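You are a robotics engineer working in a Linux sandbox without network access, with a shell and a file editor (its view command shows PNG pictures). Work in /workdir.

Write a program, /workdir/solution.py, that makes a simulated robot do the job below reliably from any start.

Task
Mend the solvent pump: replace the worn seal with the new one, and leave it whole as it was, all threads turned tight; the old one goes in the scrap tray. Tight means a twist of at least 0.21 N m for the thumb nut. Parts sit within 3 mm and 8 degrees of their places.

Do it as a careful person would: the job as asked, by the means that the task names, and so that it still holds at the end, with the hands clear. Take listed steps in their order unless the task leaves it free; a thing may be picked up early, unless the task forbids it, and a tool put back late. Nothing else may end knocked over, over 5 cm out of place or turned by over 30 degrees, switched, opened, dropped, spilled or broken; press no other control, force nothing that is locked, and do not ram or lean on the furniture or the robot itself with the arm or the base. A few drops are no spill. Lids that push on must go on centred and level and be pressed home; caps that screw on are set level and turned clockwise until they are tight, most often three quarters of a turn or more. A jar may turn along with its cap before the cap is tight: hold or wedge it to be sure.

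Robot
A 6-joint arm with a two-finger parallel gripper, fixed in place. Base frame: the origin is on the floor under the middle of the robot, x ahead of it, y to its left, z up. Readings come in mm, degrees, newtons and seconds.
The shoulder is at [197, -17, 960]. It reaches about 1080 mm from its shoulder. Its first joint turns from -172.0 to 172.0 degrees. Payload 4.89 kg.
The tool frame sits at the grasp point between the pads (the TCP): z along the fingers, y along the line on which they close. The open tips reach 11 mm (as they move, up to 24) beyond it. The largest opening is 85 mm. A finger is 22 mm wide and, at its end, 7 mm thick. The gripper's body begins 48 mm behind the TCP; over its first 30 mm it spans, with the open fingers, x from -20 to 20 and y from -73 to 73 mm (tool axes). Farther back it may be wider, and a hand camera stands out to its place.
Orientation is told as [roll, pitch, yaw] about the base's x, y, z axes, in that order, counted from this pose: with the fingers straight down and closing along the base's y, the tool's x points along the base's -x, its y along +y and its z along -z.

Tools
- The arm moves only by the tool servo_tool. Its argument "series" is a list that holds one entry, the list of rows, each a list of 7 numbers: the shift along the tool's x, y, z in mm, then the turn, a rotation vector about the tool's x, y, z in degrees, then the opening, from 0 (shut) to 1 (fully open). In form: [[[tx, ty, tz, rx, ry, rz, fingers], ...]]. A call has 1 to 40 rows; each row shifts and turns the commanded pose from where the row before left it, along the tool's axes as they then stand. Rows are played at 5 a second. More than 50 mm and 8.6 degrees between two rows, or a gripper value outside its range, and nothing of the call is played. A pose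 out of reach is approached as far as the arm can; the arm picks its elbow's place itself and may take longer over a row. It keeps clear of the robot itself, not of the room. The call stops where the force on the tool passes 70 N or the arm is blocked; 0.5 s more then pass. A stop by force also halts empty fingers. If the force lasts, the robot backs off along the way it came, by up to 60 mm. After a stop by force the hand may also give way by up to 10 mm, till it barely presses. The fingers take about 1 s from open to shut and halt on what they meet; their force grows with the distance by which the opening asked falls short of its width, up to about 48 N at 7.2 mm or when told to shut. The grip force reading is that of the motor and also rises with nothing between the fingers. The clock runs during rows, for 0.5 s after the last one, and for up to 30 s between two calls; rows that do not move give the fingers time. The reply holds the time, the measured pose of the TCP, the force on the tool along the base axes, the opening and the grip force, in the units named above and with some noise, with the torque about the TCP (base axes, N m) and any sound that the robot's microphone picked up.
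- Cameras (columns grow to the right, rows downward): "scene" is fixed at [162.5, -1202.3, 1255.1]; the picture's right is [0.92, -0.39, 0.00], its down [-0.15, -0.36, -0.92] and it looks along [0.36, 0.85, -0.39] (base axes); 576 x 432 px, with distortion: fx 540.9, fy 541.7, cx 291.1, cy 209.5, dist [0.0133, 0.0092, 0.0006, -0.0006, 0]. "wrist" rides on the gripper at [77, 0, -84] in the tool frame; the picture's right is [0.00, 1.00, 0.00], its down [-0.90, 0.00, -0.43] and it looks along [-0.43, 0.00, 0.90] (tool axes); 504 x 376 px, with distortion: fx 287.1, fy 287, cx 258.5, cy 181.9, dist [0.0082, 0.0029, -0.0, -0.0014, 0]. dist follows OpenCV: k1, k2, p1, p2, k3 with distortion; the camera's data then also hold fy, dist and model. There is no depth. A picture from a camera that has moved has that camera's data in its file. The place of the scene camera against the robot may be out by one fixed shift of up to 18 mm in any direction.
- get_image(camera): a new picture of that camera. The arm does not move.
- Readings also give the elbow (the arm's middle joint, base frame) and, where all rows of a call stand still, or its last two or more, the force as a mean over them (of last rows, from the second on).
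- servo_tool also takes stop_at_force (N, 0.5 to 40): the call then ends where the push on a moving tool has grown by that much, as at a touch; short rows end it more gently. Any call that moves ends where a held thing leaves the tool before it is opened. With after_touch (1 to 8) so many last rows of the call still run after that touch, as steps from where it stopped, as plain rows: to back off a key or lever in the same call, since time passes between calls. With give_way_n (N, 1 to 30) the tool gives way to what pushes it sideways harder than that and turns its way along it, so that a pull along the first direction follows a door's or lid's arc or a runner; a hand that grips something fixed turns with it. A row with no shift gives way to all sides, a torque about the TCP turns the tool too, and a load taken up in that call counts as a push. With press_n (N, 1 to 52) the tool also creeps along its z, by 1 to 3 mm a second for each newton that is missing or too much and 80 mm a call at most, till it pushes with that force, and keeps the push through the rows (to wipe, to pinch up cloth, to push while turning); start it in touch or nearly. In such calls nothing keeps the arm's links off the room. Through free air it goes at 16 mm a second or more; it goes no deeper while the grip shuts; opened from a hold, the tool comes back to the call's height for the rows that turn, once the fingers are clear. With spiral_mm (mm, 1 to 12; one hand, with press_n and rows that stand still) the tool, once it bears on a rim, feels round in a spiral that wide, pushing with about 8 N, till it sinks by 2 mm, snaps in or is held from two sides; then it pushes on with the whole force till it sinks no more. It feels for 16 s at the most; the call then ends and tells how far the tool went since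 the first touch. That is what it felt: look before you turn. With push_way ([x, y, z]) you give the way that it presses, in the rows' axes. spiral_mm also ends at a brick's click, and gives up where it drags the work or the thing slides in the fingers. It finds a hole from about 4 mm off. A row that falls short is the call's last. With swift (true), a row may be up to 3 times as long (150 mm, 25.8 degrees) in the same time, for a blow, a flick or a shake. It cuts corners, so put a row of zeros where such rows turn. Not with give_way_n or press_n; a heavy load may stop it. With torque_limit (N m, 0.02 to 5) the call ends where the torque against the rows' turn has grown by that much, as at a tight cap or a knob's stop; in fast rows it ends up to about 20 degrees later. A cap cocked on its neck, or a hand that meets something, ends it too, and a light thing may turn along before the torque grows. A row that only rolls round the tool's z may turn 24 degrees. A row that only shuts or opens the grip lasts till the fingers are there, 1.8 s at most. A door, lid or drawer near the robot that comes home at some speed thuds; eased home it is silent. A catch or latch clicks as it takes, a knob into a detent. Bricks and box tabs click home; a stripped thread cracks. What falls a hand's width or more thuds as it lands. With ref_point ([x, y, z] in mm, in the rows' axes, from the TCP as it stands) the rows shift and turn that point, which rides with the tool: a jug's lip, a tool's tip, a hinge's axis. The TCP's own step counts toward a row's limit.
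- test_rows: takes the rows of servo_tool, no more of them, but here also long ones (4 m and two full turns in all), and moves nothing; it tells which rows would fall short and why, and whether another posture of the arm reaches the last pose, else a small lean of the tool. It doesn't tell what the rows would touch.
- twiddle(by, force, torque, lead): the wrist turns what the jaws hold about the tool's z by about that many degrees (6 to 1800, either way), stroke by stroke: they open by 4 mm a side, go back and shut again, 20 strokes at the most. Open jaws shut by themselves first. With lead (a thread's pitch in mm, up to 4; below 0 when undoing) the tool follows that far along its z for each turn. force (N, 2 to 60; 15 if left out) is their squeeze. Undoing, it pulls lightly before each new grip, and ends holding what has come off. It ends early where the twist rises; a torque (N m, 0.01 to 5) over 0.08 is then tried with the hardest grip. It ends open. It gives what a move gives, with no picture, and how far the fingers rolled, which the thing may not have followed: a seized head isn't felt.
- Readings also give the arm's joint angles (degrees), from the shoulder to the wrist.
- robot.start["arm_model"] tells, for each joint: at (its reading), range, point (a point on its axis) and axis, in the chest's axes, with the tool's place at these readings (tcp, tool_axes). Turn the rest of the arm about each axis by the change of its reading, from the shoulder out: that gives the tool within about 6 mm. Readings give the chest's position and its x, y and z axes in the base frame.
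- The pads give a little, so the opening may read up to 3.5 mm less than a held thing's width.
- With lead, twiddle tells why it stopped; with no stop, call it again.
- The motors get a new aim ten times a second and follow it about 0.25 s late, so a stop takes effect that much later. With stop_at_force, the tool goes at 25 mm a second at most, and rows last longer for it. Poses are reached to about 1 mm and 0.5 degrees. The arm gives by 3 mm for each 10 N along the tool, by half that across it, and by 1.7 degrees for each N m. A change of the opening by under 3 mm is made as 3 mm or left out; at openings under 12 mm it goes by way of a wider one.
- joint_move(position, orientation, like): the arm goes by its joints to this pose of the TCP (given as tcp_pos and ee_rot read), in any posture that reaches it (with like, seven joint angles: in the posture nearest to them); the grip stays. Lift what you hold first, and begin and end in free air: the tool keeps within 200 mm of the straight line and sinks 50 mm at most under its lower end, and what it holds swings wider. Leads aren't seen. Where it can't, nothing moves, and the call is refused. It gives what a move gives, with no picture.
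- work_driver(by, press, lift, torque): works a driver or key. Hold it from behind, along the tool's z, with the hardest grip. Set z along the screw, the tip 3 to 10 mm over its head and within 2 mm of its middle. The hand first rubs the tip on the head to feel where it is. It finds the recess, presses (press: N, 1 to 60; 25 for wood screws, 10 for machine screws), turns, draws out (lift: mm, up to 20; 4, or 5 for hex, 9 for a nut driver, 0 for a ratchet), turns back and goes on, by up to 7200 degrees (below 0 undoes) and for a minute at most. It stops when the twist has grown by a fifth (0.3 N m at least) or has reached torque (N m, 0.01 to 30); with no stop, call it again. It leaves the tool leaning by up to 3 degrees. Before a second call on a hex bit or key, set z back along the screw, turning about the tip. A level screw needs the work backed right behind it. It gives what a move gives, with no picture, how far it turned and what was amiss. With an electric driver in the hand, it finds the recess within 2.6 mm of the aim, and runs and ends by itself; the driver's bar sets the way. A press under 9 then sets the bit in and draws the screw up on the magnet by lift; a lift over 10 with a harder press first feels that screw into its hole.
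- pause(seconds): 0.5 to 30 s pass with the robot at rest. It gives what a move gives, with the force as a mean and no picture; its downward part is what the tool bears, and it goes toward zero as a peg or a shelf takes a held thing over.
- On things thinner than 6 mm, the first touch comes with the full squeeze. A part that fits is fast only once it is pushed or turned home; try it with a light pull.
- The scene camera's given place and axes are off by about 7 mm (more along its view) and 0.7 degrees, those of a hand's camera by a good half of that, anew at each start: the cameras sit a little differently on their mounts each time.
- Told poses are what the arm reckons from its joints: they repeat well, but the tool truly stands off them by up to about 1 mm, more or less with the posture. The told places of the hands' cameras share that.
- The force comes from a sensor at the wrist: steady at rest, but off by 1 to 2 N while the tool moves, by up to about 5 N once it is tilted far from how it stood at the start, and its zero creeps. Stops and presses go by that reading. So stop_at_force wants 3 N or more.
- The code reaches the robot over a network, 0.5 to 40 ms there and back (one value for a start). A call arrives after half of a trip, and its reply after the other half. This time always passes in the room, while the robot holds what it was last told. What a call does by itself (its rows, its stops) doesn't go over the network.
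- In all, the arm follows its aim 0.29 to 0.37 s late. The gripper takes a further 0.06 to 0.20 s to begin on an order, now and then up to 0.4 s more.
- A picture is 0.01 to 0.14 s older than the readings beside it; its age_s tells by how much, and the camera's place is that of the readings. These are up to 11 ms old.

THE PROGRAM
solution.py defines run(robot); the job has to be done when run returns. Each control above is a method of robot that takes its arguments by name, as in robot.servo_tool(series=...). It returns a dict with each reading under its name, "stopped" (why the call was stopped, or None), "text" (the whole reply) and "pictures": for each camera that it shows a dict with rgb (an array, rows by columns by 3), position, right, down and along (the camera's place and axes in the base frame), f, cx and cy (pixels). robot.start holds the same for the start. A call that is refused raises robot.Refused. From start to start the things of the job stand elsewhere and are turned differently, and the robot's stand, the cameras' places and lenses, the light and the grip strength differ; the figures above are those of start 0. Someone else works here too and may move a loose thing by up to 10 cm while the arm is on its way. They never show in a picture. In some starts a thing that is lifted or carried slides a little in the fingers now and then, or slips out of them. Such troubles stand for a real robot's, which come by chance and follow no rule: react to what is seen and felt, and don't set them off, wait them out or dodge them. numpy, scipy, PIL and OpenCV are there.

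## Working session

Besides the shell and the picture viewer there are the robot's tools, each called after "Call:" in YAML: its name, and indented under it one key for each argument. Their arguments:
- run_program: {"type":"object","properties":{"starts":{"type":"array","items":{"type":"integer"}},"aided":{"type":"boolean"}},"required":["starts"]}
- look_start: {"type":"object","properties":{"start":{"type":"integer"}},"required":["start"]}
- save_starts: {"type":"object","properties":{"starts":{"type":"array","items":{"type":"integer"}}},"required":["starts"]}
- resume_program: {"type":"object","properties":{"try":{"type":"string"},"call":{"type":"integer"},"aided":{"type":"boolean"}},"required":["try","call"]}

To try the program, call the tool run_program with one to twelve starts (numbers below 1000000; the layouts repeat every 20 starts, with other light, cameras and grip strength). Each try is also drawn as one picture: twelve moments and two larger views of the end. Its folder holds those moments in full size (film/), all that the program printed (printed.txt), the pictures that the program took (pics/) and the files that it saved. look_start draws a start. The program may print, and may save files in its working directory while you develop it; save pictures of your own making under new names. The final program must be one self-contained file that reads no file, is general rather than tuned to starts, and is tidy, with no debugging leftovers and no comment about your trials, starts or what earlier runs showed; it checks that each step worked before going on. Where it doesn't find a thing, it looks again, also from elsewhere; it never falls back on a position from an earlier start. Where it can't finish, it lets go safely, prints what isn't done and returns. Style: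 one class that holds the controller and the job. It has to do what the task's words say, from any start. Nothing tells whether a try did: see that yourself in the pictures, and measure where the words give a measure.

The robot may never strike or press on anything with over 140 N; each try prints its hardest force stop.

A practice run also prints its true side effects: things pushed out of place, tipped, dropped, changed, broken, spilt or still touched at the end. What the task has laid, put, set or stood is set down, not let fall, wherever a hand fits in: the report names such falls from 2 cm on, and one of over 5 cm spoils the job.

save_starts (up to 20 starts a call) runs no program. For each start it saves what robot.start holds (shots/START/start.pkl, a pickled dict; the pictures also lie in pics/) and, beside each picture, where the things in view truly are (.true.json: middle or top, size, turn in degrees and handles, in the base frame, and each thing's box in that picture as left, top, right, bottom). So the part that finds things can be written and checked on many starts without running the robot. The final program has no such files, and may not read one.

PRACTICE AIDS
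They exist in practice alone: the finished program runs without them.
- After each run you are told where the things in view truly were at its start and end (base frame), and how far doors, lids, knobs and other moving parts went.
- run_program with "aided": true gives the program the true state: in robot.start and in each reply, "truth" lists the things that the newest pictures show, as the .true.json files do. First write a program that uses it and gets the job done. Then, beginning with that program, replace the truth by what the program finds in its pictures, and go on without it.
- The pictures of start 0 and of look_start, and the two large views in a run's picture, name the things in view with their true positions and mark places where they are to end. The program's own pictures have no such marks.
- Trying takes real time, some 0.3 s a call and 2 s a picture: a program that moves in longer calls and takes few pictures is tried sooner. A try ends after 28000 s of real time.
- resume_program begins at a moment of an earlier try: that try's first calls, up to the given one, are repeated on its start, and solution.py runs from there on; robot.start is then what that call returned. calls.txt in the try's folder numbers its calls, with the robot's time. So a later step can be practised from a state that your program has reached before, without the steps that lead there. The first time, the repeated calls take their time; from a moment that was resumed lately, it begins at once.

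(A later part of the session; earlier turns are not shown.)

```bash
cd /workdir; sed -n 1,420p dev/src.py
```

```text
"""Mends the solvent pump: the thumb nuts, clamp bar and head come off, the worn seal goes in the scrap tray,
the new seal goes on the plunger, and the pump is put together and tightened again.

Units are mm, degrees, N and N m. The pump's frame has its origin on the bench under the plunger, its first axis
towards the motor and its second along the clamp bar. A part's place is the middle of its underside.
"""
from contextlib import suppress
from itertools import product
from types import SimpleNamespace

import cv2
import numpy as np
from scipy.ndimage import distance_transform_edt, map_coordinates
from scipy.optimize import least_squares
from scipy.spatial.transform import Rotation

# The arm
FINGERS_DOWN = np.diag([-1.0, 1.0, -1.0])
FULL_OPENING = 85.0
JAW_PLAY = 14.0             # how much wider than a part the jaws open for it
FINGER_REACH = 23.5         # from the TCP to the tips of fingers that hold a part
FINGER_WIDTH = 22.0
ARM_OFFSET = 133.0          # from the first joint's axis sideways to the arm's plane
ARM_LENGTH = 795.0          # from the shoulder to the forearm's end, the elbow still a little bent
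WRIST_OFFSET = 100.0
WRIST_LENGTH = 242.0
STROKE = 332.0              # one turn of the wrist, from near one end of its range to near the other
LEANS = (0, -15, 15, -30, 35, -45)      # of the hand; a positive one lowers the camera's side

# The pump
USUAL_BENCH_HEIGHT = 740.0
STUD_SPAN = 47.0
STUD_TOP = 132.0
SPIGOT_TIP = 59.0           # over the underside of the head
PITCH = 1.0
THREAD_LENGTH = 6.0
TIGHT = 0.35
# Feet, base, plate, motor, plunger and studs as blocks: middle and half size along the first two axes, and the top
PUMP_BLOCKS = [(0, 0, 11, 94, 2), (0, 0, 45, 75, 45), (0, 0, 28, 62, 60), (80, 0, 35, 27, 48), (80, 0, 35, 20, 57),
               (0, 0, 5, 5, 86), (0, -STUD_SPAN, 4, 4, STUD_TOP), (0, STUD_SPAN, 4, 4, STUD_TOP)]

# The job
TRAVEL_HEIGHT = 195.0       # of the TCP, where the empty hand passes over everything but the leaflet
CARRY_MARGIN = 12.0
CARRY_LIFT = 30.0
WAYS_ROUND_STUDS = [(), [(62, 0)], [(62, -50)], [(62, 50)]]
SURVEY_HEIGHT = 340.0
LEAFLET_DEPTH = 170.0       # from this far behind the pump on, the leaflet may stand
LEAFLET_HEIGHT = 290.0
ATTEMPTS = 8
MAP_CELL = 4.0
MAP_CORNER = np.array([-260.0, -560.0])
MAP_SIZE = (190, 280)


class Mishap(Exception):
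    """A step went wrong in a way that another attempt may put right."""


# ---------------------------------------------------------------- geometry

def unit(vectors):
    return vectors / np.linalg.norm(vectors, axis=-1, keepdims=True)


def wrap(angle):
    return (angle + 180.0) % 360.0 - 180.0


def ramp(values, zero, one):
    return np.clip((values - zero) / (one - zero), 0.0, 1.0)


def up(height):
    return np.array([0.0, 0.0, height])


def turned(vector):
    return Rotation.from_rotvec(vector, degrees=True).as_matrix()


def turn_of(matrix):
    return Rotation.from_matrix(matrix).as_rotvec(degrees=True)


def heading_of(frame):
    return np.degrees(np.arctan2(-frame[0, 1], frame[1, 1]))


def hand_frame(yaw, lean=0.0):
    """The fingers close along its second axis, and its third runs back along them."""
    return turned(up(yaw)) @ turned((0, -lean, 0))


def tilt_of(frame):
    return np.degrees(np.arccos(np.clip(frame[2, 2], -1, 1)))


def righting_lean(frame):
    """The lean of the hand that brings a part with this frame in the hand most nearly upright."""
    return min(LEANS, key=lambda lean: tilt_of(hand_frame(0, lean) @ frame) + abs(lean) / 4)


def circle(radius, count, height=0.0):
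    angles = np.linspace(0, 2 * np.pi, count, endpoint=False)
    return np.c_[radius * np.cos(angles), radius * np.sin(angles), np.full(count, height)]


def lattice(firsts, seconds, height):
    return np.array([(first, second, height) for first in firsts for second in seconds], float)


def hand_outline(opening):
    """The points of the hand that come nearest to its surroundings, from the TCP and in the hand's frame."""
    half = opening / 2
    sections = [(11, half + 7, -FINGER_REACH), (8, half + 10, -15), (8, half + 10, 0), (13, half + 20, 16),
                *np.linspace((13, half + 29, 23), (13, 70, 62), 4), (20, 6, 48), (20, 18, 48), (20, 30, 48)]
    return np.vstack([lattice((-x, 0, x), (-y, y), z) for x, y, z in sections] +
                     [circle(45, 8, 80), lattice((-100, -77, -55), (-25, 0, 25), 68)])


# ---------------------------------------------------------------- what the things look like

def edge_points(points, along, face, other_face):
    """Points on edges, each with the edge's direction and the normals of the two faces that meet there."""
    return np.stack(np.broadcast_arrays(points, along, face, other_face), 1).astype(float)


def rim(radius, height, facing=1, flat=False, at=(0, 0, 0)):
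    """The edge round a face that looks up or down; a flat one, such as a hole's, shows only with that face."""
    outward = circle(1, int(12 + 2 * radius))
    return edge_points(at + up(height) + radius * outward, np.cross(up(1), outward),
                       up(facing), up(facing) if flat else outward)


def flanks(radius, low, high):
    """Lines along a cylinder, of which the two on its outline show."""
    outward = circle(1, 24)
    return np.vstack([edge_points(up(height) + radius * outward, up(1), outward @ turned(up(7.5)), outward @ turned(up(-7.5)))
                      for height in np.linspace(low, high, int(high - low) // 3 + 3)[1:-1]])


def box(halves, middle, corner=2.0):
    axes = np.eye(3)
    return np.vstack([edge_points(middle + (axes[b] * one + axes[c] * other) * halves +
                                  np.outer(np.linspace(-1, 1, int(halves[a]) // 4 + 6), axes[a] * (halves[a] - corner)),
                                  axes[a], axes[b] * one, axes[c] * other)
                      for a, b, c in ((0, 1, 2), (1, 2, 0), (2, 0, 1)) for one in (-1, 1) for other in (-1, 1)])


def loose_part(body, details, **facts):
    """The body is those edges that make the outline, the details are the others. Among the facts:

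    probes: points that show a colour when it stands on the bench; core: the share of its radius that shows its own
    colour; tilts: those at which it can rest; sided: whether it matters which way up it is; middle, hold: the heights
    of its middle and of the TCP over its underside; squeeze: how far beyond its width the jaws are told to close;
    entry, seat: the heights at which it begins to go on the pump and sits there; seated_match: the share of its
    edges that then shows at least."""
    usual = dict(half_length=0.0, headings=[0.0], core=1.0, tilts=(0, 90), sided=True, seated_match=0.5)
    return {**usual, **facts, "body": np.vstack(body), "edges": np.vstack(body + details)}


def round_part(radius, height, colour, body, details, **facts):
    probes = [(colour, circle(radius - 1.5, 12, height)), ("bench", circle(radius + 6, 16, height))]
    return loose_part(body, details, radius=radius, height=height, colour=colour, probes=probes, **facts)


def seal_part(colour, spring_radii):
    return round_part(12, 12, colour, [rim(12, 12), rim(11.9, 0, -1), flanks(12, 0, 12)],
                      [rim(5.3, 0, -1, flat=True)] + [rim(radius, 12, flat=True) for radius in (5.3, *spring_radii)],
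                      sided=bool(spring_radii), middle=6, hold=26, squeeze=5, entry=90, seat=60, seated_match=0.36)


WORN_SEAL = seal_part("warm", ())
NEW_SEAL = seal_part("green", (7.3, 9.9))
NUT = round_part(14, 15, "warm", [rim(13.7, 15), rim(13.7, 5.3, -1), flanks(13.7, 5, 15)],
                 [rim(3, 15, flat=True), rim(3, 0, -1, flat=True), rim(6, 0, -1, flat=True)],
                 middle=10, hold=27, squeeze=6, entry=STUD_TOP, seat=112, seated_match=0.55)
HEAD = round_part(22, 40, "not bench",
                  [rim(21.2, 40), rim(22, 0.7, -1), flanks(22, 0, 40), rim(4.8, 62), flanks(5.5, 46, 58)],
                  [rim(13, 0, -1, flat=True)],
                  core=0.72, tilts=(0, 90, 127), middle=20, hold=40, squeeze=8, entry=90, seat=60)
BAR = loose_part([box(np.array([62, 14, 6]), up(6))],
                 [rim(radius, 6 + 6 * facing, facing, True, (along, 0, 0)) for facing in (-1, 1)
                  for radius, along in ((7.5, 0), (3.6, -STUD_SPAN), (3.6, STUD_SPAN))],
                 radius=14, half_length=48.0, height=12, colour="navy", headings=range(0, 180, 4),
                 probes=[("navy", lattice((-25, 25, -56, -36, -14, 14, 36, 56), (-9, 9), 12)),
                         ("bench", np.vstack([lattice((-50, -20, 20, 50), (-22, 22), 12),
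                                              lattice((-69, 69), (-7, 7), 12)]))],
                 sided=False, middle=6, hold=26, squeeze=8, entry=STUD_TOP, seat=100)
TRAY_BOX = box(np.array([60, 45, 12.5]), up(12.5), 10)
TRAY = dict(radius=45, half_length=15.0, height=25, colour="red", headings=range(0, 180, 6),
            probes=[("red", lattice((0, -52, -26, 26, 52), (0, -37, 37), 20)),
                    ("bench", np.vstack([lattice((-40, 0, 40), (-57, 57), 20), lattice((-72, 72), (-25, 0, 25), 20)]))],
            edges=TRAY_BOX[TRAY_BOX[:, 0, 2] == 25])
PUMP_PROBES = [("brass", lattice((0, -7, 7), (STUD_SPAN, STUD_SPAN - 7, STUD_SPAN + 7), 121)),
               ("brass", lattice((0, -7, 7), (-STUD_SPAN, -STUD_SPAN - 7, -STUD_SPAN + 7), 121)),
               ("navy", lattice((-10, 10), (-26, -16, 16, 26), 108)),
               ("pale", lattice((-38, 38), (-65, 65), 38)),
               ("bench", np.vstack([lattice((-85,), (-100, -50, 0, 50, 100), 0), lattice((-40, 40), (-130, 130), 0)]))]
PUMP_EDGES = np.vstack([rim(13.75, 127, at=(0, side * STUD_SPAN, 0)) for side in (-1, 1)] + [rim(4.8, 122)] +
                       [edge_points(lattice((-14, 14), (-30, -24, -18, -12, 12, 18, 24, 30), 112), (0, 1, 0), up(1), up(1))])


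# How a part is free to shift and turn
LYING = (8, 8, 0.1, 0.1, 0.1, 6)
PROPPED = (4, 4, 4, 6, 6, 6)
HELD = (8, 0.3, 4, 0.1, 6, 0.1)
SEATED = (0.5, 0.5, 4, 1, 1, 1)


# ---------------------------------------------------------------- pictures

def colours(rgb):
    """For each colour that matters, how surely each pixel shows it, from 0 to 1."""
    red, green, blue = np.moveaxis(rgb, -1, 0)
    total = red + green + blue + 15
    blueness, redness = (blue - red) / total, (red - green) / total
    greenness = ramp((green - np.maximum(red, blue)) / total, 0.02, 0.08)
    bench = ramp(blueness, -0.01, 0.04) * ramp(blueness, 0.3, 0.22) * (1 - greenness)
    return {"brass": ramp((green - blue) / total, 0.12, 0.2) * ramp(redness, -0.02, 0.02) * ramp(redness, 0.34, 0.26),
            "warm": ramp(blueness, -0.04, -0.12) * ramp((green - blue) / total, 0.02, 0.06) * (1 - greenness),
            "tan": ramp(blueness, 0.02, -0.2) * ramp(redness, 0.24, 0.16),
            "navy": ramp(blueness, 0.2, 0.3),
            "green": cv2.dilate(greenness, np.ones((3, 3), np.uint8)),
            "red": ramp((red - np.maximum(green, blue)) / total, 0.2, 0.3) * ramp(abs(green - blue) / total, 0.12, 0.07),
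            "pale": ramp(total, 150, 300) * ramp(blueness, -0.2, -0.12) * ramp(blueness, 0.06, 0.02),
            "bench": bench,
            "not bench": 1 - bench}


def make_view(picture):
    rgb = cv2.GaussianBlur(picture["rgb"].astype(np.float32), (0, 0), 0.8)
    axes = Rotation.from_matrix(np.array([picture["right"], picture["down"], picture["along"]], float).T).as_matrix()
    lens = np.array([[picture["f"], 0, picture["cx"]], [0, picture.get("fy", picture["f"]), picture["cy"]], [0, 0, 1.0]])
    return SimpleNamespace(rgb=rgb, colours=colours(rgb), eye=np.array(picture["position"], float), axes=axes,
                           lens=lens, dist=np.array(picture.get("dist", np.zeros(5)), float))


def remounted(view, mount):
    """The view with its camera shifted and turned, in the camera's own axes, by the six numbers of the mount."""
    return SimpleNamespace(**{**vars(view), "eye": view.eye + view.axes @ mount[:3], "axes": view.axes @ turned(mount[3:])})


def project(view, points):
    local = (points - view.eye) @ view.axes
    x, y = np.moveaxis(np.clip(local[..., :2] / np.maximum(local[..., 2:], 1e-3), -2, 2), -1, 0)
    k1, k2, p1, p2, k3 = view.dist
    r2 = x * x + y * y
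    radial = 1 + r2 * (k1 + r2 * (k2 + r2 * k3))
    bent = np.stack([x * radial + 2 * p1 * x * y + p2 * (r2 + 2 * x * x),
                     y * radial + 2 * p2 * x * y + p1 * (r2 + 2 * y * y)], -1)
    return bent * np.diag(view.lens)[:2] + view.lens[:2, 2]


def on_level(view, pixels, height):
    """Where the rays through the pixels meet a level plane."""
    flat = cv2.undistortPoints(pixels.reshape(-1, 1, 2).astype(float), view.lens, view.dist).reshape(-1, 2)
    rays = np.c_[flat, np.ones(len(flat))] @ view.axes.T
    return view.eye + rays * ((height - view.eye[2]) / np.minimum(rays[:, 2:], -1e-3))


def sample(image, pixels, outside=0.0):
    if image.ndim == 3:
        return np.stack([sample(image[..., channel], pixels, outside) for channel in range(image.shape[2])], -1)
    return map_coordinates(image, [pixels[..., 1], pixels[..., 0]], order=1, cval=outside)


def silhouettes(view, bodies, margin):
    """An image that is 1 on the hull round each set of points and for a margin of pixels round it, and 0 elsewhere."""
    image = np.zeros(view.rgb.shape[:2], np.float32)
    for points in bodies:
        cv2.fillConvexPoly(image, cv2.convexHull(project(view, points).round().astype(np.int32)), 1)
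    return cv2.dilate(image, np.ones((2 * margin + 1, 2 * margin + 1)))


def candidates(view, probes, headings, around, reach, apart):
    """Up to four (score, place, heading), level with a point and near it, at which the probes show their colours."""
    colour, anchor = probes[0][0], probes[0][1][0]
    pixels = np.argwhere(view.colours[colour] > 0.5)[:, ::-1]
    seeds = on_level(view, pixels, around[2] + anchor[2]) if len(pixels) else np.empty((0, 3))
    seeds = seeds[np.linalg.norm((seeds - around)[:, :2], axis=1) < reach + np.linalg.norm(anchor[:2])]
    seeds = np.unique(np.c_[np.round(seeds[:, :2] / 2) * 2, seeds[:, 2].round(3)], axis=0)
    seeds = seeds[::1 + len(seeds) * len(headings) // 100000]
    table = []
    for heading in headings:
        frame = turned(up(heading))
        places = seeds - frame @ anchor
        shares = [sample(view.colours[name], project(view, places[:, None] + points @ frame.T)).mean(1)
                  for name, points in probes]
        table.append(np.c_[np.prod(0.1 + 0.9 * np.array(shares), axis=0), places, np.full(len(places), heading)])
    table, found = np.vstack(table), []
    table = table[np.linalg.norm(table[:, 1:4] - around, axis=1) < reach]
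    while len(table) and len(found) < 4:
        best = table[table[:, 0].argmax()]
        near = np.linalg.norm(table[:, 1:4] - best[1:4], axis=1) < apart
        turns = wrap(2 * (table[:, 4] - best[4])) / 2
        alike = near & (table[:, 0] >= 0.97 * best[0]) & (abs(turns) < 15)
        found.append((best[0], table[alike, 1:4].mean(0), best[4] + turns[alike].mean()))
        table = table[~near]
    return found


def drawn(view, edges, place, frame):
    """The view, the pixels on which a thing's edges fall in it, and the direction across the edge at each."""
    points = place + edges[:, 0] @ frame.T
    pixels = project(view, points)
    along = unit(project(view, points + 0.2 * edges[:, 1] @ frame.T) - pixels + 1e-9)
    return view, pixels, np.c_[-along[:, 1], along[:, 0]]


def step_across(view, pixels, across):
    """How much the colour changes across each pixel, and how much that is for the brightness there."""
    one, other = sample(view.rgb, pixels + 0.8 * across, np.nan), sample(view.rgb, pixels - 0.8 * across, np.nan)
    change = np.linalg.norm(one - other, axis=-1)
    return np.nan_to_num(change), np.nan_to_num(change / (np.linalg.norm(one + other, axis=-1) / 2 + 60))


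def best_shift(view, pixels, across, reach):
    steps = np.arange(-reach, reach + 1.0)
    shifts = np.stack(np.meshgrid(steps, steps), -1).reshape(-1, 2)
    contrast = step_across(view, pixels + shifts[:, None], across)[1]
    return shifts[np.sqrt(np.minimum(contrast, 0.25)).mean(1).argmax()]


def nearest_edges(view, pixels, across, reach):
    """For each pixel, the clearest edge near it in the picture, and how clear that is."""
    steps = np.arange(-reach, reach + 0.01, 0.125)
    change, contrast = step_across(view, pixels[:, None] + steps[:, None] * across[:, None], across[:, None])
    peaks = np.zeros_like(change)
    peaks[:, 1:-1] = contrast[:, 1:-1] * (change[:, 1:-1] >= np.maximum(change[:, 2:], change[:, :-2]))
    best = (np.sqrt(peaks) * np.exp(-(steps / reach) ** 2)).argmax(1)
    return pixels + steps[best, None] * across, ramp(peaks[np.arange(len(best)), best], 0.025, 0.1)


def fit_edges(draw, start, slack, search):
    """Adjusts the numbers that draw takes, each by about its slack, until the drawn edges lie on those pictured.

    Gives the share of the edges that then match, and the numbers."""
    values = np.array(start, float)
    for reach, search, tolerance in ((2.0, search, 8.0), (3.0, 0, 0.6), (2.5, 0, 0.6), (2.0, 0, 0.6), (1.5, 0, 0.6)):
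        sights = draw(values)
        found = [nearest_edges(view, pixels + best_shift(view, pixels, across, search), across, reach)
                 for view, pixels, across in sights]
        goals, clarity = (np.concatenate(column) for column in zip(*found))
        across = np.vstack([sight[2] for sight in sights])

        def misses(trial):
            return ((np.vstack([sight[1] for sight in draw(trial)]) - goals) * across).sum(1)

        for _ in range(3):
            weights = np.sqrt(clarity / (1 + (misses(values) / tolerance) ** 2))
            values = least_squares(lambda trial: np.r_[weights * misses(trial), 2 * (trial - start) / slack],
                                   values, method="lm", max_nfev=3 * (len(values) + 1)).x
    return np.mean(clarity * (abs(misses(values)) < 1.0)), values


def showing(edges, eye):
    """Those of a thing's edges that show to an eye at this point of the thing's own frame."""
    along, one, other = np.einsum("nk,njk->jn", unit(eye - edges[:, 0]), edges[:, 1:])
    rounded = abs((edges[:, 2] * edges[:, 3]).sum(1) - 0.9) < 0.09
    return edges[np.where(rounded, one * other < 0, np.maximum(one, other) > 0.22) & (abs(along) < 0.75)]


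def fit_part(views, part, place, frame, slack, search=0, axes=np.eye(3)):
    """Refines a part's place and frame; the slack is for shifts along the given axes and for turns about them."""
    edges = [showing(part.edges, (view.eye - place) @ frame) for view in views]

    def pose(values):
        return place + axes @ values[:3], turned(axes @ values[3:]) @ frame

    def draw(values):
        return [drawn(view, shown, *pose(values)) for view, shown in zip(views, edges)]

    match, values = fit_edges(draw, np.zeros(6), np.array(slack), search)
    place, frame = pose(values)
    return SimpleNamespace(place=place, frame=frame, match=match, edges=sum(map(len, edges)), slack=slack)


def outline_of(part, pose):
    """The points on a part's edges, where it has the place and frame of a pose."""
    return pose.place + part.edges[:, 0] @ pose.frame.T


def box_gaps(thing, points):
    """How far points lie beside the upright box round a thing, and how far above it."""
    frame = hand_frame(np.degrees(np.arctan2(thing.frame[1, 0], thing.frame[0, 0])))
    outline, points = outline_of(thing, thing) @ frame, points @ frame
    beyond = np.maximum(points - outline.max(0), outline.min(0) - points)
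    return np.maximum(beyond[..., 0], beyond[..., 1]), points[..., 2] - outline[:, 2].max()


def middle_of(part, pose):
    return pose.place + pose.frame @ up(part.middle)


def likeness(views, part, middles, frames):
    """How well the part's outline, in each of many poses, divides its colour from the surroundings."""
    body = part.body[::2]
    points, outward = body[:, 0] - up(part.middle), body[:, 2] + body[:, 3]
    inner, outer = (middles[:, None] + shell @ frames.transpose(0, 2, 1)
                    for shell in (points * (part.core, part.core, 1) - 0.8 * outward, points + 1.8 * outward))
    score = 1.0
    for view in views:
        eyes = np.einsum("nk,nkj->nj", view.eye - middles, frames)
        outline = (eyes @ body[:, 2].T) * (eyes @ body[:, 3].T) < 0
        inside, outside = (sample(view.colours[part.colour], project(view, shell)) for shell in (inner, outer))
        score = score * (0.1 + np.average(inside * (1 - outside), 1, outline + 1e-6))
    return score ** (1 / len(views))


def likely_spots(views, colour, radius, points, apart, count):
    """The best few of the points, well apart, at which the views agree on a patch of this colour and size."""
    score, found = np.zeros(len(points)), []
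    for view in views:
        sizes = 2 ** (np.round(2 * np.log2(radius * view.lens[0, 0] / (view.eye[2] - points[:, 2]).clip(80))) / 2)
        for size in np.unique(sizes):
            near, far = (cv2.GaussianBlur(view.colours[colour], (0, 0), share * size) for share in (0.5, 1.4))
            score[sizes == size] += sample(near - far, project(view, points[sizes == size])) / len(views)
    while len(found) < count and score.max() > 0.08:
```

```bash
cd /workdir; sed -n 420,860p dev/src.py
```

```text
    while len(found) < count and score.max() > 0.08:
        found.append(points[score.argmax()])
        score[np.linalg.norm(points - found[-1], axis=1) < apart] = 0.0
    return found


def likely_pose(views, part, middle, frame, resting):
    """Breeds poses from one, level with it if the part is resting; gives the likeness, middle and frame of the best."""
    chance = np.random.default_rng(0)
    middles, frames = middle[None], frame[None]
    spread = np.array([part.radius + part.half_length, part.radius, part.radius]) / 3
    for count, shift, tilt, turn in [(1000, 1, 0, 180)] + [(160, *0.85 ** n * np.r_[1, 5, 12]) for n in range(14)]:
        parents = chance.integers(len(middles), size=count)
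        shifts, tilts, turns = chance.normal(size=(3, count, 3))
        tried = turned(turns * up(turn)) @ frames[parents] @ turned(tilts * tilt * (not resting))
        shifts = np.einsum("njk,nk->nj", tried, shifts * shift * spread) * (1, 1, not resting)
        middles, frames = np.vstack([middles, middles[parents] + shifts]), np.vstack([frames, tried])
        score = likeness(views, part, middles, frames)
        best = np.argsort(-score)[:20]
        middles, frames = middles[best], frames[best]
    return score.max(), middles[0], frames[0]


def fit_tumbled(views, part, near, level):
    """Fits for a part near a point: at each of its tilts, either way round, resting on a level or propped up."""
    def on_level_at(middle, frame):
        return np.r_[middle[:2], level - ((part.edges[:, 0] - up(part.middle)) @ frame[2]).min()]

    fits = []
    for tilt, resting in product(part.tilts, (True, False)):
        frame = turned((tilt, 0, 0))
        score, middle, found = likely_pose(views, part, on_level_at(near, frame) if resting else near, frame, resting)
        for flip in (0, 180)[:1 + part.sided] if score > 0.55 else ():
            frame = found @ turned((flip, 0, 0))
            place = (on_level_at(middle, frame) if resting else middle) - frame @ up(part.middle)
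            fits += [fit_part(views, part, place, frame, slack, 3) for slack in (PROPPED, LYING)[:1 + resting]]
    return fits


def fit_by_tip(views, head, tip):
    """Fits for the head with the tip of its spigot at a point: about upright, and lying as its outline suggests."""
    lying = turned(circle(90, 36))
    score = likeness(views, head, tip - lying @ up(SPIGOT_TIP - head.middle), lying)
    frames = [np.eye(3), *turned(circle(20, 6)), *lying[np.argsort(-score)[:2]]]
    return [fit_part(views, head, tip - frame @ up(SPIGOT_TIP), frame, PROPPED, 3) for frame in frames]


def merit(views, part, fit):
    """How good a fit for a tumbled part is; of two alike, one that rests, or points as expected, is likelier."""
    return (fit.match + 0.3 * likeness(views, part, middle_of(part, fit)[None], fit.frame[None])[0]
            + 0.08 * (fit.slack == LYING) + 0.2 * np.log(fit.edges) + 0.02 * fit.frame[:, 2] @ part.frame[:, 2])


# ---------------------------------------------------------------- the controller and the job

class PumpMender:
    def __init__(self, robot):
        self.robot = robot
        self.now = robot.start
        self.pivot = np.add(robot.start["chest position"], robot.start["arm_model"]["point"][0])
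        self.aim, self.aim_axes, self.lean = self.position(), self.axes(), 0.0
        self.opening = robot.start["finger_gap"]
        self.held = None
        self.tried_grasps = []
        self.mount = np.zeros(6)
        self.origin = up(USUAL_BENCH_HEIGHT)
        self.heading = 0.0
        self.bare = np.zeros(MAP_SIZE, bool)
        self.nuts = [self.make_part("right thumb nut", NUT, side=-1), self.make_part("left thumb nut", NUT, side=1)]
        self.bar = self.make_part("clamp bar", BAR)
        self.head = self.make_part("pump head", HEAD)
        self.worn_seal = self.make_part("worn seal", WORN_SEAL)
        self.new_seal = self.make_part("new seal", NEW_SEAL, on_pump=False)
        self.tray = self.make_part("scrap tray", TRAY, on_pump=False)
        self.parts = [*self.nuts, self.bar, self.head, self.worn_seal, self.new_seal]

    @staticmethod
    def make_part(name, kind, side=0, on_pump=True):
        """A tumbled part is one that may not stand upright on the bench."""
        return SimpleNamespace(name=name, side=side, on_pump=on_pump, tumbled=False, place=None, frame=np.eye(3),
                               **kind)

    # ------------------------------------------------------------ the arm's reach

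    def polar(self, point):
        """The bearing and distance of a point from the first joint's axis."""
        x, y = (point - self.pivot)[:2]
        return np.degrees(np.arctan2(y, x)), np.hypot(x, y)

    def arm_bearing(self, point):
        """The bearing of the arm when its wrist is over a point."""
        bearing, distance = self.polar(point)
        return bearing - np.degrees(np.arcsin(min(1.0, ARM_OFFSET / distance)))

    def wrist_angle(self, point, yaw):
        """The last joint's angle for a yaw of the hand over a point, and so also the yaw for such an angle."""
        return wrap(self.arm_bearing(point) - yaw)

    def overreach(self, point):
        """By how much a point lies beyond what the arm reaches with the fingers straight down."""
        level = np.sqrt(ARM_LENGTH ** 2 - (point[2] + WRIST_LENGTH - self.pivot[2]) ** 2) + WRIST_OFFSET
        return self.polar(point)[1] - np.hypot(level, ARM_OFFSET)

    def suits_arm(self, point, yaw, lean):
        """Whether the arm can take a pose, with its wrist clear of the pump and of the leaflet."""
        if abs(self.wrist_angle(point, yaw)) > 165 - abs(lean):
            return False
        if not lean:
            return self.overreach(point + up(50)) < 15
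        back = hand_frame(yaw, lean)[:, 2]
        outer = point + WRIST_LENGTH * back
        side = hand_frame(self.arm_bearing(outer))[:, 1]
        inner = outer - WRIST_OFFSET * unit(np.cross(side, back))
        joints = np.array([(point + outer) / 2, outer, inner, inner - ARM_OFFSET * side])
        return (280 < self.polar(joints[-1])[1] < ARM_LENGTH - 60 and self.pump_clearance(joints).min() > 70
                and self.local(joints)[:, 0].max() < LEAFLET_DEPTH)

    # ------------------------------------------------------------ moving

    def position(self):
        return np.array(self.now["tcp_pos"], float)

    def axes(self):
        return Rotation.from_euler("xyz", self.now["ee_rot"], degrees=True).as_matrix() @ FINGERS_DOWN

    def row(self, shift=(0, 0, 0), turn=(0, 0, 0)):
        return [*map(float, shift), *map(float, turn), min(1.0, self.opening / FULL_OPENING)]

    def roll_rows(self, angle, pitch=0.0):
        """Rows that roll the hand clockwise, seen from above, following a thread of this pitch."""
        count = int(abs(angle) // 23.5) + 1
        return [self.row(up(pitch * angle / 360 / count), up(angle / count))] * count

    def servo(self, rows, **options):
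        """Plays rows and keeps track of the commanded pose and of the held part; tells whether it was stopped."""
        self.now = self.robot.servo_tool(series=[rows], **options)
        stopped = self.now["stopped"] or ""
        for row in rows:
            self.aim, self.aim_axes = self.aim + self.aim_axes @ row[:3], self.aim_axes @ turned(row[3:6])
        give = 0.0 if stopped or "press_n" in options else 0.6 + np.abs(self.now["force"]) * (0.15, 0.15, 0.3)
        self.aim = self.position() + np.clip(self.aim - self.position(), -give, give)
        if stopped or np.linalg.norm(turn_of(self.aim_axes.T @ self.axes())) > 0.8:
            self.aim_axes = self.axes()
        if self.held and ("left the tool" in stopped or self.now["finger_gap"] < self.held.gap - 3):
            part, self.held = self.held.part, None
            part.on_pump, part.tumbled, part.place = False, True, self.above(self.position(), 0)
            raise Mishap(f"the {part.name} slipped out of the fingers")
        return bool(stopped)

    def path(self, point, yaw, step, corners=()):
        """Poses on the way to a point, along which the hand turns to a yaw and takes on its lean."""
        start, start_axes = self.aim, self.aim_axes
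        yaw = heading_of(start_axes) if yaw is None else yaw
        spin = wrap(yaw - heading_of(start_axes))
        wrist = self.now["joint angles"][-1] + wrap(self.polar(point)[0] - self.polar(start)[0]) - spin
        if abs(wrist) > 172:
            spin += 360 * round((wrist - self.wrist_angle(point, yaw)) / 360)
        tilt = turn_of(start_axes.T @ turned(up(-spin)) @ hand_frame(yaw, self.lean) @ FINGERS_DOWN)
        line = np.array([start, *corners, point])
        lengths = np.r_[0, np.linalg.norm(np.diff(line, axis=0), axis=1).cumsum()]
        count = int(max(lengths[-1] / step, (abs(spin) + np.linalg.norm(tilt)) / 8)) + 1
        return [(np.array([np.interp(share * lengths[-1], lengths, axis) for axis in line.T]),
                 turned(up(share * spin)) @ start_axes @ turned(share * tilt))
                for share in np.linspace(0, 1, count + 1)[1:]]

    def follow(self, poses, **options):
        """Goes through poses; tells whether something stopped the hand."""
        rows = [self.row((there - here) @ axes, turn_of(axes.T @ next_axes))
                for (here, axes), (there, next_axes) in zip([(self.aim, self.aim_axes)] + poses, poses)] + [self.row()]
        return any(self.servo(rows[first:first + 40], **options) for first in range(0, len(rows), 40))

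    def move(self, point, yaw=None, step=40.0, **options):
        return self.follow(self.path(point, yaw, step), **options)

    def go(self, point, yaw=None, step=40.0, poses=None, **options):
        """Moves through what should be free air, straight or by given poses, and makes sure that the hand got there."""
        for _ in range(3):
            if self.follow(poses or self.path(point, yaw, step), **options):
                raise Mishap("the hand met something on its way")
            if np.linalg.norm(self.position() - point) < 2.5:
                return
            poses = None
        raise Mishap("the hand fell short of its aim")

    def above(self, point, height=TRAVEL_HEIGHT):
        return np.array([point[0], point[1], self.origin[2] + height])

    def rise(self):
        if self.aim[2] < self.origin[2] + TRAVEL_HEIGHT - 3:
            self.go(self.within_reach(self.above(self.aim)))

    def descend(self, point):
        """Lowers the empty hand to a point, by feel where it is not surely clear; tells whether it met something."""
        hand = self.above(point, 0) + hand_outline(self.opening) @ FINGERS_DOWN @ self.aim_axes.T
        self.go(np.maximum(point, self.above(point, self.safe_height(hand, 8))))
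        return self.aim[2] > point[2] + 3 and self.move(point, step=4, stop_at_force=4)

    def draw_off(self):
        """Lifts the held part gently if it is over the pump, and lets go of it if it sticks."""
        part = self.held.part
        clear = self.above(self.aim, part.entry + part.hold + 6)
        if self.pump_clearance(self.above(self.aim, 0)) < 0 and self.aim[2] < clear[2] - 3:
            if self.move(clear, step=4, stop_at_force=20):
                part.tumbled = True
                self.release()
                raise Mishap(f"the {part.name} sticks on the pump")

    def low_path(self, point, yaw, corners):
        """Poses from over the hand to over a point, at which the held part and the hand just clear everything."""
        held, level = self.held, self.local(self.aim)[2]
        shape = np.vstack([held.place + held.part.edges[::5, 0] * (share, share, 1) @ held.frame.T
                           for share in (0, 0.5, 1)] + [hand_outline(held.gap)])
        poses = [(self.aim, self.aim_axes)]
        poses += self.path(self.above(point, level), yaw, 16, [self.at(u, v, level) for u, v in corners])
        clouds = np.array([self.above(place, 0) + shape @ FINGERS_DOWN @ axes.T for place, axes in poses])
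        needed = np.maximum(self.safe_height(clouds, CARRY_MARGIN, held.part),
                            CARRY_LIFT + self.origin[2] - clouds[..., 2].min(1))
        apart = abs(np.subtract.outer(range(len(poses)), range(len(poses))))
        heights = (needed - 25 * np.maximum(apart - 1, 0)).max(1)
        return [(self.above(place, height), axes) for (place, axes), height in zip(poses, heights)]

    def carry(self, point, yaw):
        """Takes the held part across to a point by a way that is low and keeps in from the bench's edge."""
        def risk(poses):
            u, _, height = self.local(np.array([place for place, _ in poses])).T
            return ((height - self.held.part.hold) ** 2 * (1 + 2 * ramp(u, 60, 0))).sum()

        poses = min((self.low_path(point, yaw, corners) for corners in WAYS_ROUND_STUDS), key=risk)
        self.draw_off()
        lift = [(place, self.aim_axes) for place, _ in self.path(poses[0][0], None, 20)]
        self.go(poses[-1][0], yaw, poses=lift + poses[1:])

    def travel(self, point, yaw, height=TRAVEL_HEIGHT, lean=0.0):
        """Goes upright to over a point and leans there: an empty hand high out of the way, a held part low."""
        cross = self.carry if self.held else self.go
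        if not self.held:
            self.rise()
        if self.lean:
            self.lean = 0.0
            cross(self.within_reach(self.aim), None)
        point = self.above(point, height)
        cross(self.within_reach(point), yaw)
        if lean:
            self.lean = lean
            cross(point, yaw)

    def within_reach(self, point):
        return point - hand_frame(self.polar(point)[0]) @ (max(0.0, self.overreach(point)), 0, 0)

    def set_jaws(self, opening):
        self.opening = opening
        self.servo([self.row()])

    def check_grip(self, part, width):
        if abs(self.now["finger_gap"] - width + 0.5) > 2.5:
            part.on_pump, part.tumbled = False, True
            raise Mishap(f"the fingers did not close on the {part.name}")

    def grip(self, part, width):
        """Closes the jaws on a part, which centres it between them, and notes its pose in the hand's frame."""
        self.set_jaws(width - part.squeeze)
        self.check_grip(part, width)
        hand = self.axes() @ FINGERS_DOWN
        self.held = SimpleNamespace(part=part, gap=self.now["finger_gap"],
                                    place=(part.place - self.position()) @ hand, frame=hand.T @ part.frame)
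        across = outline_of(part, self.held)[:, 1]
        self.held.place[1] -= (across.min() + across.max()) / 2
        part.on_pump = False

    def release(self):
        held, self.held = self.held, None
        self.set_jaws(held.gap + JAW_PLAY)

    # ------------------------------------------------------------ the pump's frame and the room round it

    def frame(self):
        return hand_frame(self.heading)

    def at(self, u, v, height=0.0):
        """A point of the pump's frame in the robot's."""
        return self.origin + self.frame() @ (u, v, height)

    def local(self, points):
        return (points - self.origin) @ self.frame()

    def seat_of(self, part):
        return self.at(0, part.side * STUD_SPAN, part.seat)

    def yaw_on_pump(self, part):
        """The hand's yaw for a part on the pump: except at the nuts, the fingers close across the clamp bar."""
        across = min((self.heading - 90, self.heading + 90), key=lambda yaw: abs(self.wrist_angle(self.origin, yaw)))
        return self.heading if part.side else across

    def note_seated(self, part):
        part.place, part.frame = self.seat_of(part), hand_frame(self.yaw_on_pump(part))
        part.on_pump, part.tumbled = True, False

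    def blocks(self):
        return PUMP_BLOCKS + [(0, part.side * STUD_SPAN, part.radius, part.radius + part.half_length,
                               part.seat + part.edges[:, 0, 2].max()) for part in self.parts if part.on_pump]

    def pump_clearance(self, points):
        u, v, height = np.moveaxis(self.local(points), -1, 0)
        return np.min([np.max([abs(u - at_u) - half_u, abs(v - at_v) - half_v, height - top], axis=0)
                       for at_u, at_v, half_u, half_v, top in self.blocks()], axis=0)

    def map_cells(self):
        cells = np.moveaxis(np.indices(MAP_SIZE), 0, -1) * MAP_CELL + MAP_CORNER
        return self.origin + cells @ self.frame()[:, :2].T

    def block_corners(self):
        return [np.array([self.at(*corner) for corner in product((u - half_u, u + half_u), (v - half_v, v + half_v), (0, top))])
                for u, v, half_u, half_v, top in self.blocks()]

    def update_map(self, view):
        shown = np.zeros(view.rgb.shape[:2], np.float32)
        shown[2:int(view.lens[1, 2] + 0.07 * view.lens[1, 1]), 2:-2] = 1    # the fingers hide what lies lower down
        cells = self.map_cells()
        pixels = project(view, cells)
        seen = sample(shown - silhouettes(view, self.block_corners(), 4), pixels) > 0.9
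        self.bare[seen] = sample(cv2.medianBlur(view.colours["bench"], 5), pixels)[seen] > 0.4

    def discount_known(self, view, part):
        """Dims the colours in a view wherever a known thing other than this part accounts for them."""
        others = [thing for thing in (*self.parts, self.tray) if thing is not part]
        warm = [outline_of(thing, thing) for thing in others if thing.colour == "warm"]
        everything = [outline_of(thing, thing) for thing in others] + self.block_corners()
        for colour, bodies, margin in (("warm", warm, 1), ("tan", warm, 1), ("not bench", everything, 0)):
            view.colours[colour] *= 1 - 0.75 * silhouettes(view, bodies, margin)

    def clearance(self, points, *ignored):
        """How far points are from the pump, the things of the job and all else on the bench, taken as a steep heap."""
        cells = self.map_cells()
        bare = self.bare | (self.pump_clearance(cells) < 20)
        for thing in (self.tray, *ignored):
            bare |= box_gaps(thing, cells)[0] < 0.6 * thing.height + 10
        distance = MAP_CELL * (distance_transform_edt(bare) - distance_transform_edt(~bare))
        local = self.local(points)
        heap = sample(distance, (local[..., 1::-1] - MAP_CORNER[::-1]) / MAP_CELL, -100.0) + 0.4 * local[..., 2]
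        beside_wall, over_wall = box_gaps(self.tray, points)
        parts = [np.maximum(*box_gaps(part, points)) for part in self.parts
                 if not part.on_pump and not any(part is thing for thing in ignored)]
        return np.min([heap, self.pump_clearance(points), np.maximum(abs(beside_wall) - 2, over_wall), *parts], axis=0)

    def safe_height(self, clouds, margin, *ignored):
        """How far clouds of points must be raised to clear everything by a margin, up to the travelling height."""
        heights = np.arange(0, TRAVEL_HEIGHT, 5)
        room = self.clearance(clouds[..., None, :] + np.outer(heights, up(1)), *ignored).min(-2)
        return np.where(room < margin, heights + 5, 0).max(-1)

    # ------------------------------------------------------------ looking

    def picture(self, camera="wrist"):
        return make_view(self.robot.get_image(camera=camera)["pictures"][camera])

    def look(self):
        """A view from the hand's camera; with an empty hand it also brings the map of the bare bench up to date."""
        view = remounted(self.picture(), self.mount)
        if not self.held:
            self.update_map(view)
        return view

    def look_from(self, point, yaw, height=TRAVEL_HEIGHT):
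        """A view from over a point, or from as near to that as the arm gets."""
        self.rise()
        self.opening = FULL_OPENING
        hand = self.above(point, 0) + hand_outline(FULL_OPENING) @ hand_frame(yaw).T
        if self.local(hand)[:, 0].max() > LEAFLET_DEPTH + 70:
            height = max(height, LEAFLET_HEIGHT)
        self.travel(point, yaw, max(height, TRAVEL_HEIGHT))
        if height < TRAVEL_HEIGHT:
            self.go(self.above(self.aim, max(height, self.safe_height(hand, 20))))
        return self.look()

    def lookouts(self):
        """Points and yaws from which the whole bench round the pump is seen."""
        return [(self.at(u, v), self.heading + turn) for u, v, turn in
                ((0, 0, 0), (130, 160, 0), (110, -160, 0), (60, 260, 90), (40, -260, -90), (30, 0, 90), (30, 0, -90))]

    def sight(self, thing, view, around, reach):
        """Looks in a view for a thing that stands on the bench; notes its pose and tells whether it is there."""
        found = []
        for score, place, heading in candidates(view, thing.probes, thing.headings, self.above(around, 0), reach, 15):
            if score > 0.3 and self.pump_clearance(place) > 5:
                fit = fit_part([view], thing, place, hand_frame(heading), LYING, 5)
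                if fit.match > 0.4:
                    found.append((score * fit.match - np.linalg.norm((place - around)[:2]) / 1000, fit))
        if not found:
            return False
        fit = max(found, key=lambda item: item[0])[1]
        thing.place = fit.place
        if thing.half_length:
            thing.frame = hand_frame(heading_of(fit.frame) + 180 * (fit.frame[:, 0] @ thing.frame[:, 0] < 0))
        return True

    def find(self, thing):
        """Looks for a standing thing where it was last seen, and then all over the bench."""
        if thing.place is not None:
            for height, turn in ((TRAVEL_HEIGHT, 0), (TRAVEL_HEIGHT + 70, -90)):
                if self.sight(thing, self.look_from(thing.place, self.heading + turn, height), thing.place, 130):
                    return
        for point, yaw in self.lookouts():
            if self.sight(thing, self.look_from(point, yaw, SURVEY_HEIGHT), self.origin, 520):
                return
        thing.tumbled = thing.place is not None
        raise Mishap(f"the {thing.name} is nowhere to be seen")

    def best_fit(self, part, around, reach, height, least_match):
        """Looks at a point from three sides; gives the best pose for a tumbled part within reach of it, if any."""
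        yaws = [self.wrist_angle(around, wrist) for wrist in np.copysign(115, self.now["joint angles"][-1]) * np.r_[1, 0, -1]]
        views = [self.look_from(around - height / 4 * hand_frame(yaw)[:, 0], yaw, height) for yaw in yaws]
        for view in views:
            self.discount_known(view, part)
        steps = np.arange(-reach, reach + 1, 4)
        points = self.above(around, 0) + np.vstack([lattice(steps, steps, level) for level in range(6, 155, 4)])
        gap = np.minimum(self.pump_clearance(points), self.local(points)[:, 2])
        middles = likely_spots(views, part.colour, part.radius, points[(gap > 3) & (gap < 35)],
                               2 * part.radius + part.half_length, 3)
        fits = [fit for middle in middles for fit in fit_tumbled(views, part, middle, self.origin[2])]
        if part is self.head:
            tips = likely_spots(views, "tan", 5, points[(gap > 3) & (gap < 70)], 20, 6)
            fits += [fit for tip in tips for fit in fit_by_tip(views, part, tip)]
        fits = [fit for fit in fits if fit.match > least_match and self.local(outline_of(part, fit))[:, 2].min() > -3]
        return max(fits, key=lambda fit: merit(views, part, fit), default=None)

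    def examine(self, part):
        """Finds where and how a tumbled part has come to rest."""
        self.robot.pause(seconds=2)
        for around in [part.place] + [point for point, _ in self.lookouts()[:5]]:
            rough = self.best_fit(part, around, 220, TRAVEL_HEIGHT + 70, 0.42)
            middle = rough and middle_of(part, rough)
            fit = rough and self.best_fit(part, middle, 40, self.local(middle)[2] + 85, 0.5)
            if fit or (rough and rough.match > 0.6):
                part.place, part.frame = (fit or rough).place, (fit or rough).frame
                return
        raise Mishap(f"the {part.name} is nowhere to be seen")

    def is_seated(self, part):
        """Whether a view from one side or another shows a part on its seat."""
        seat, yaw = self.seat_of(part), self.yaw_on_pump(part)
        for turn in (0, -90):
```

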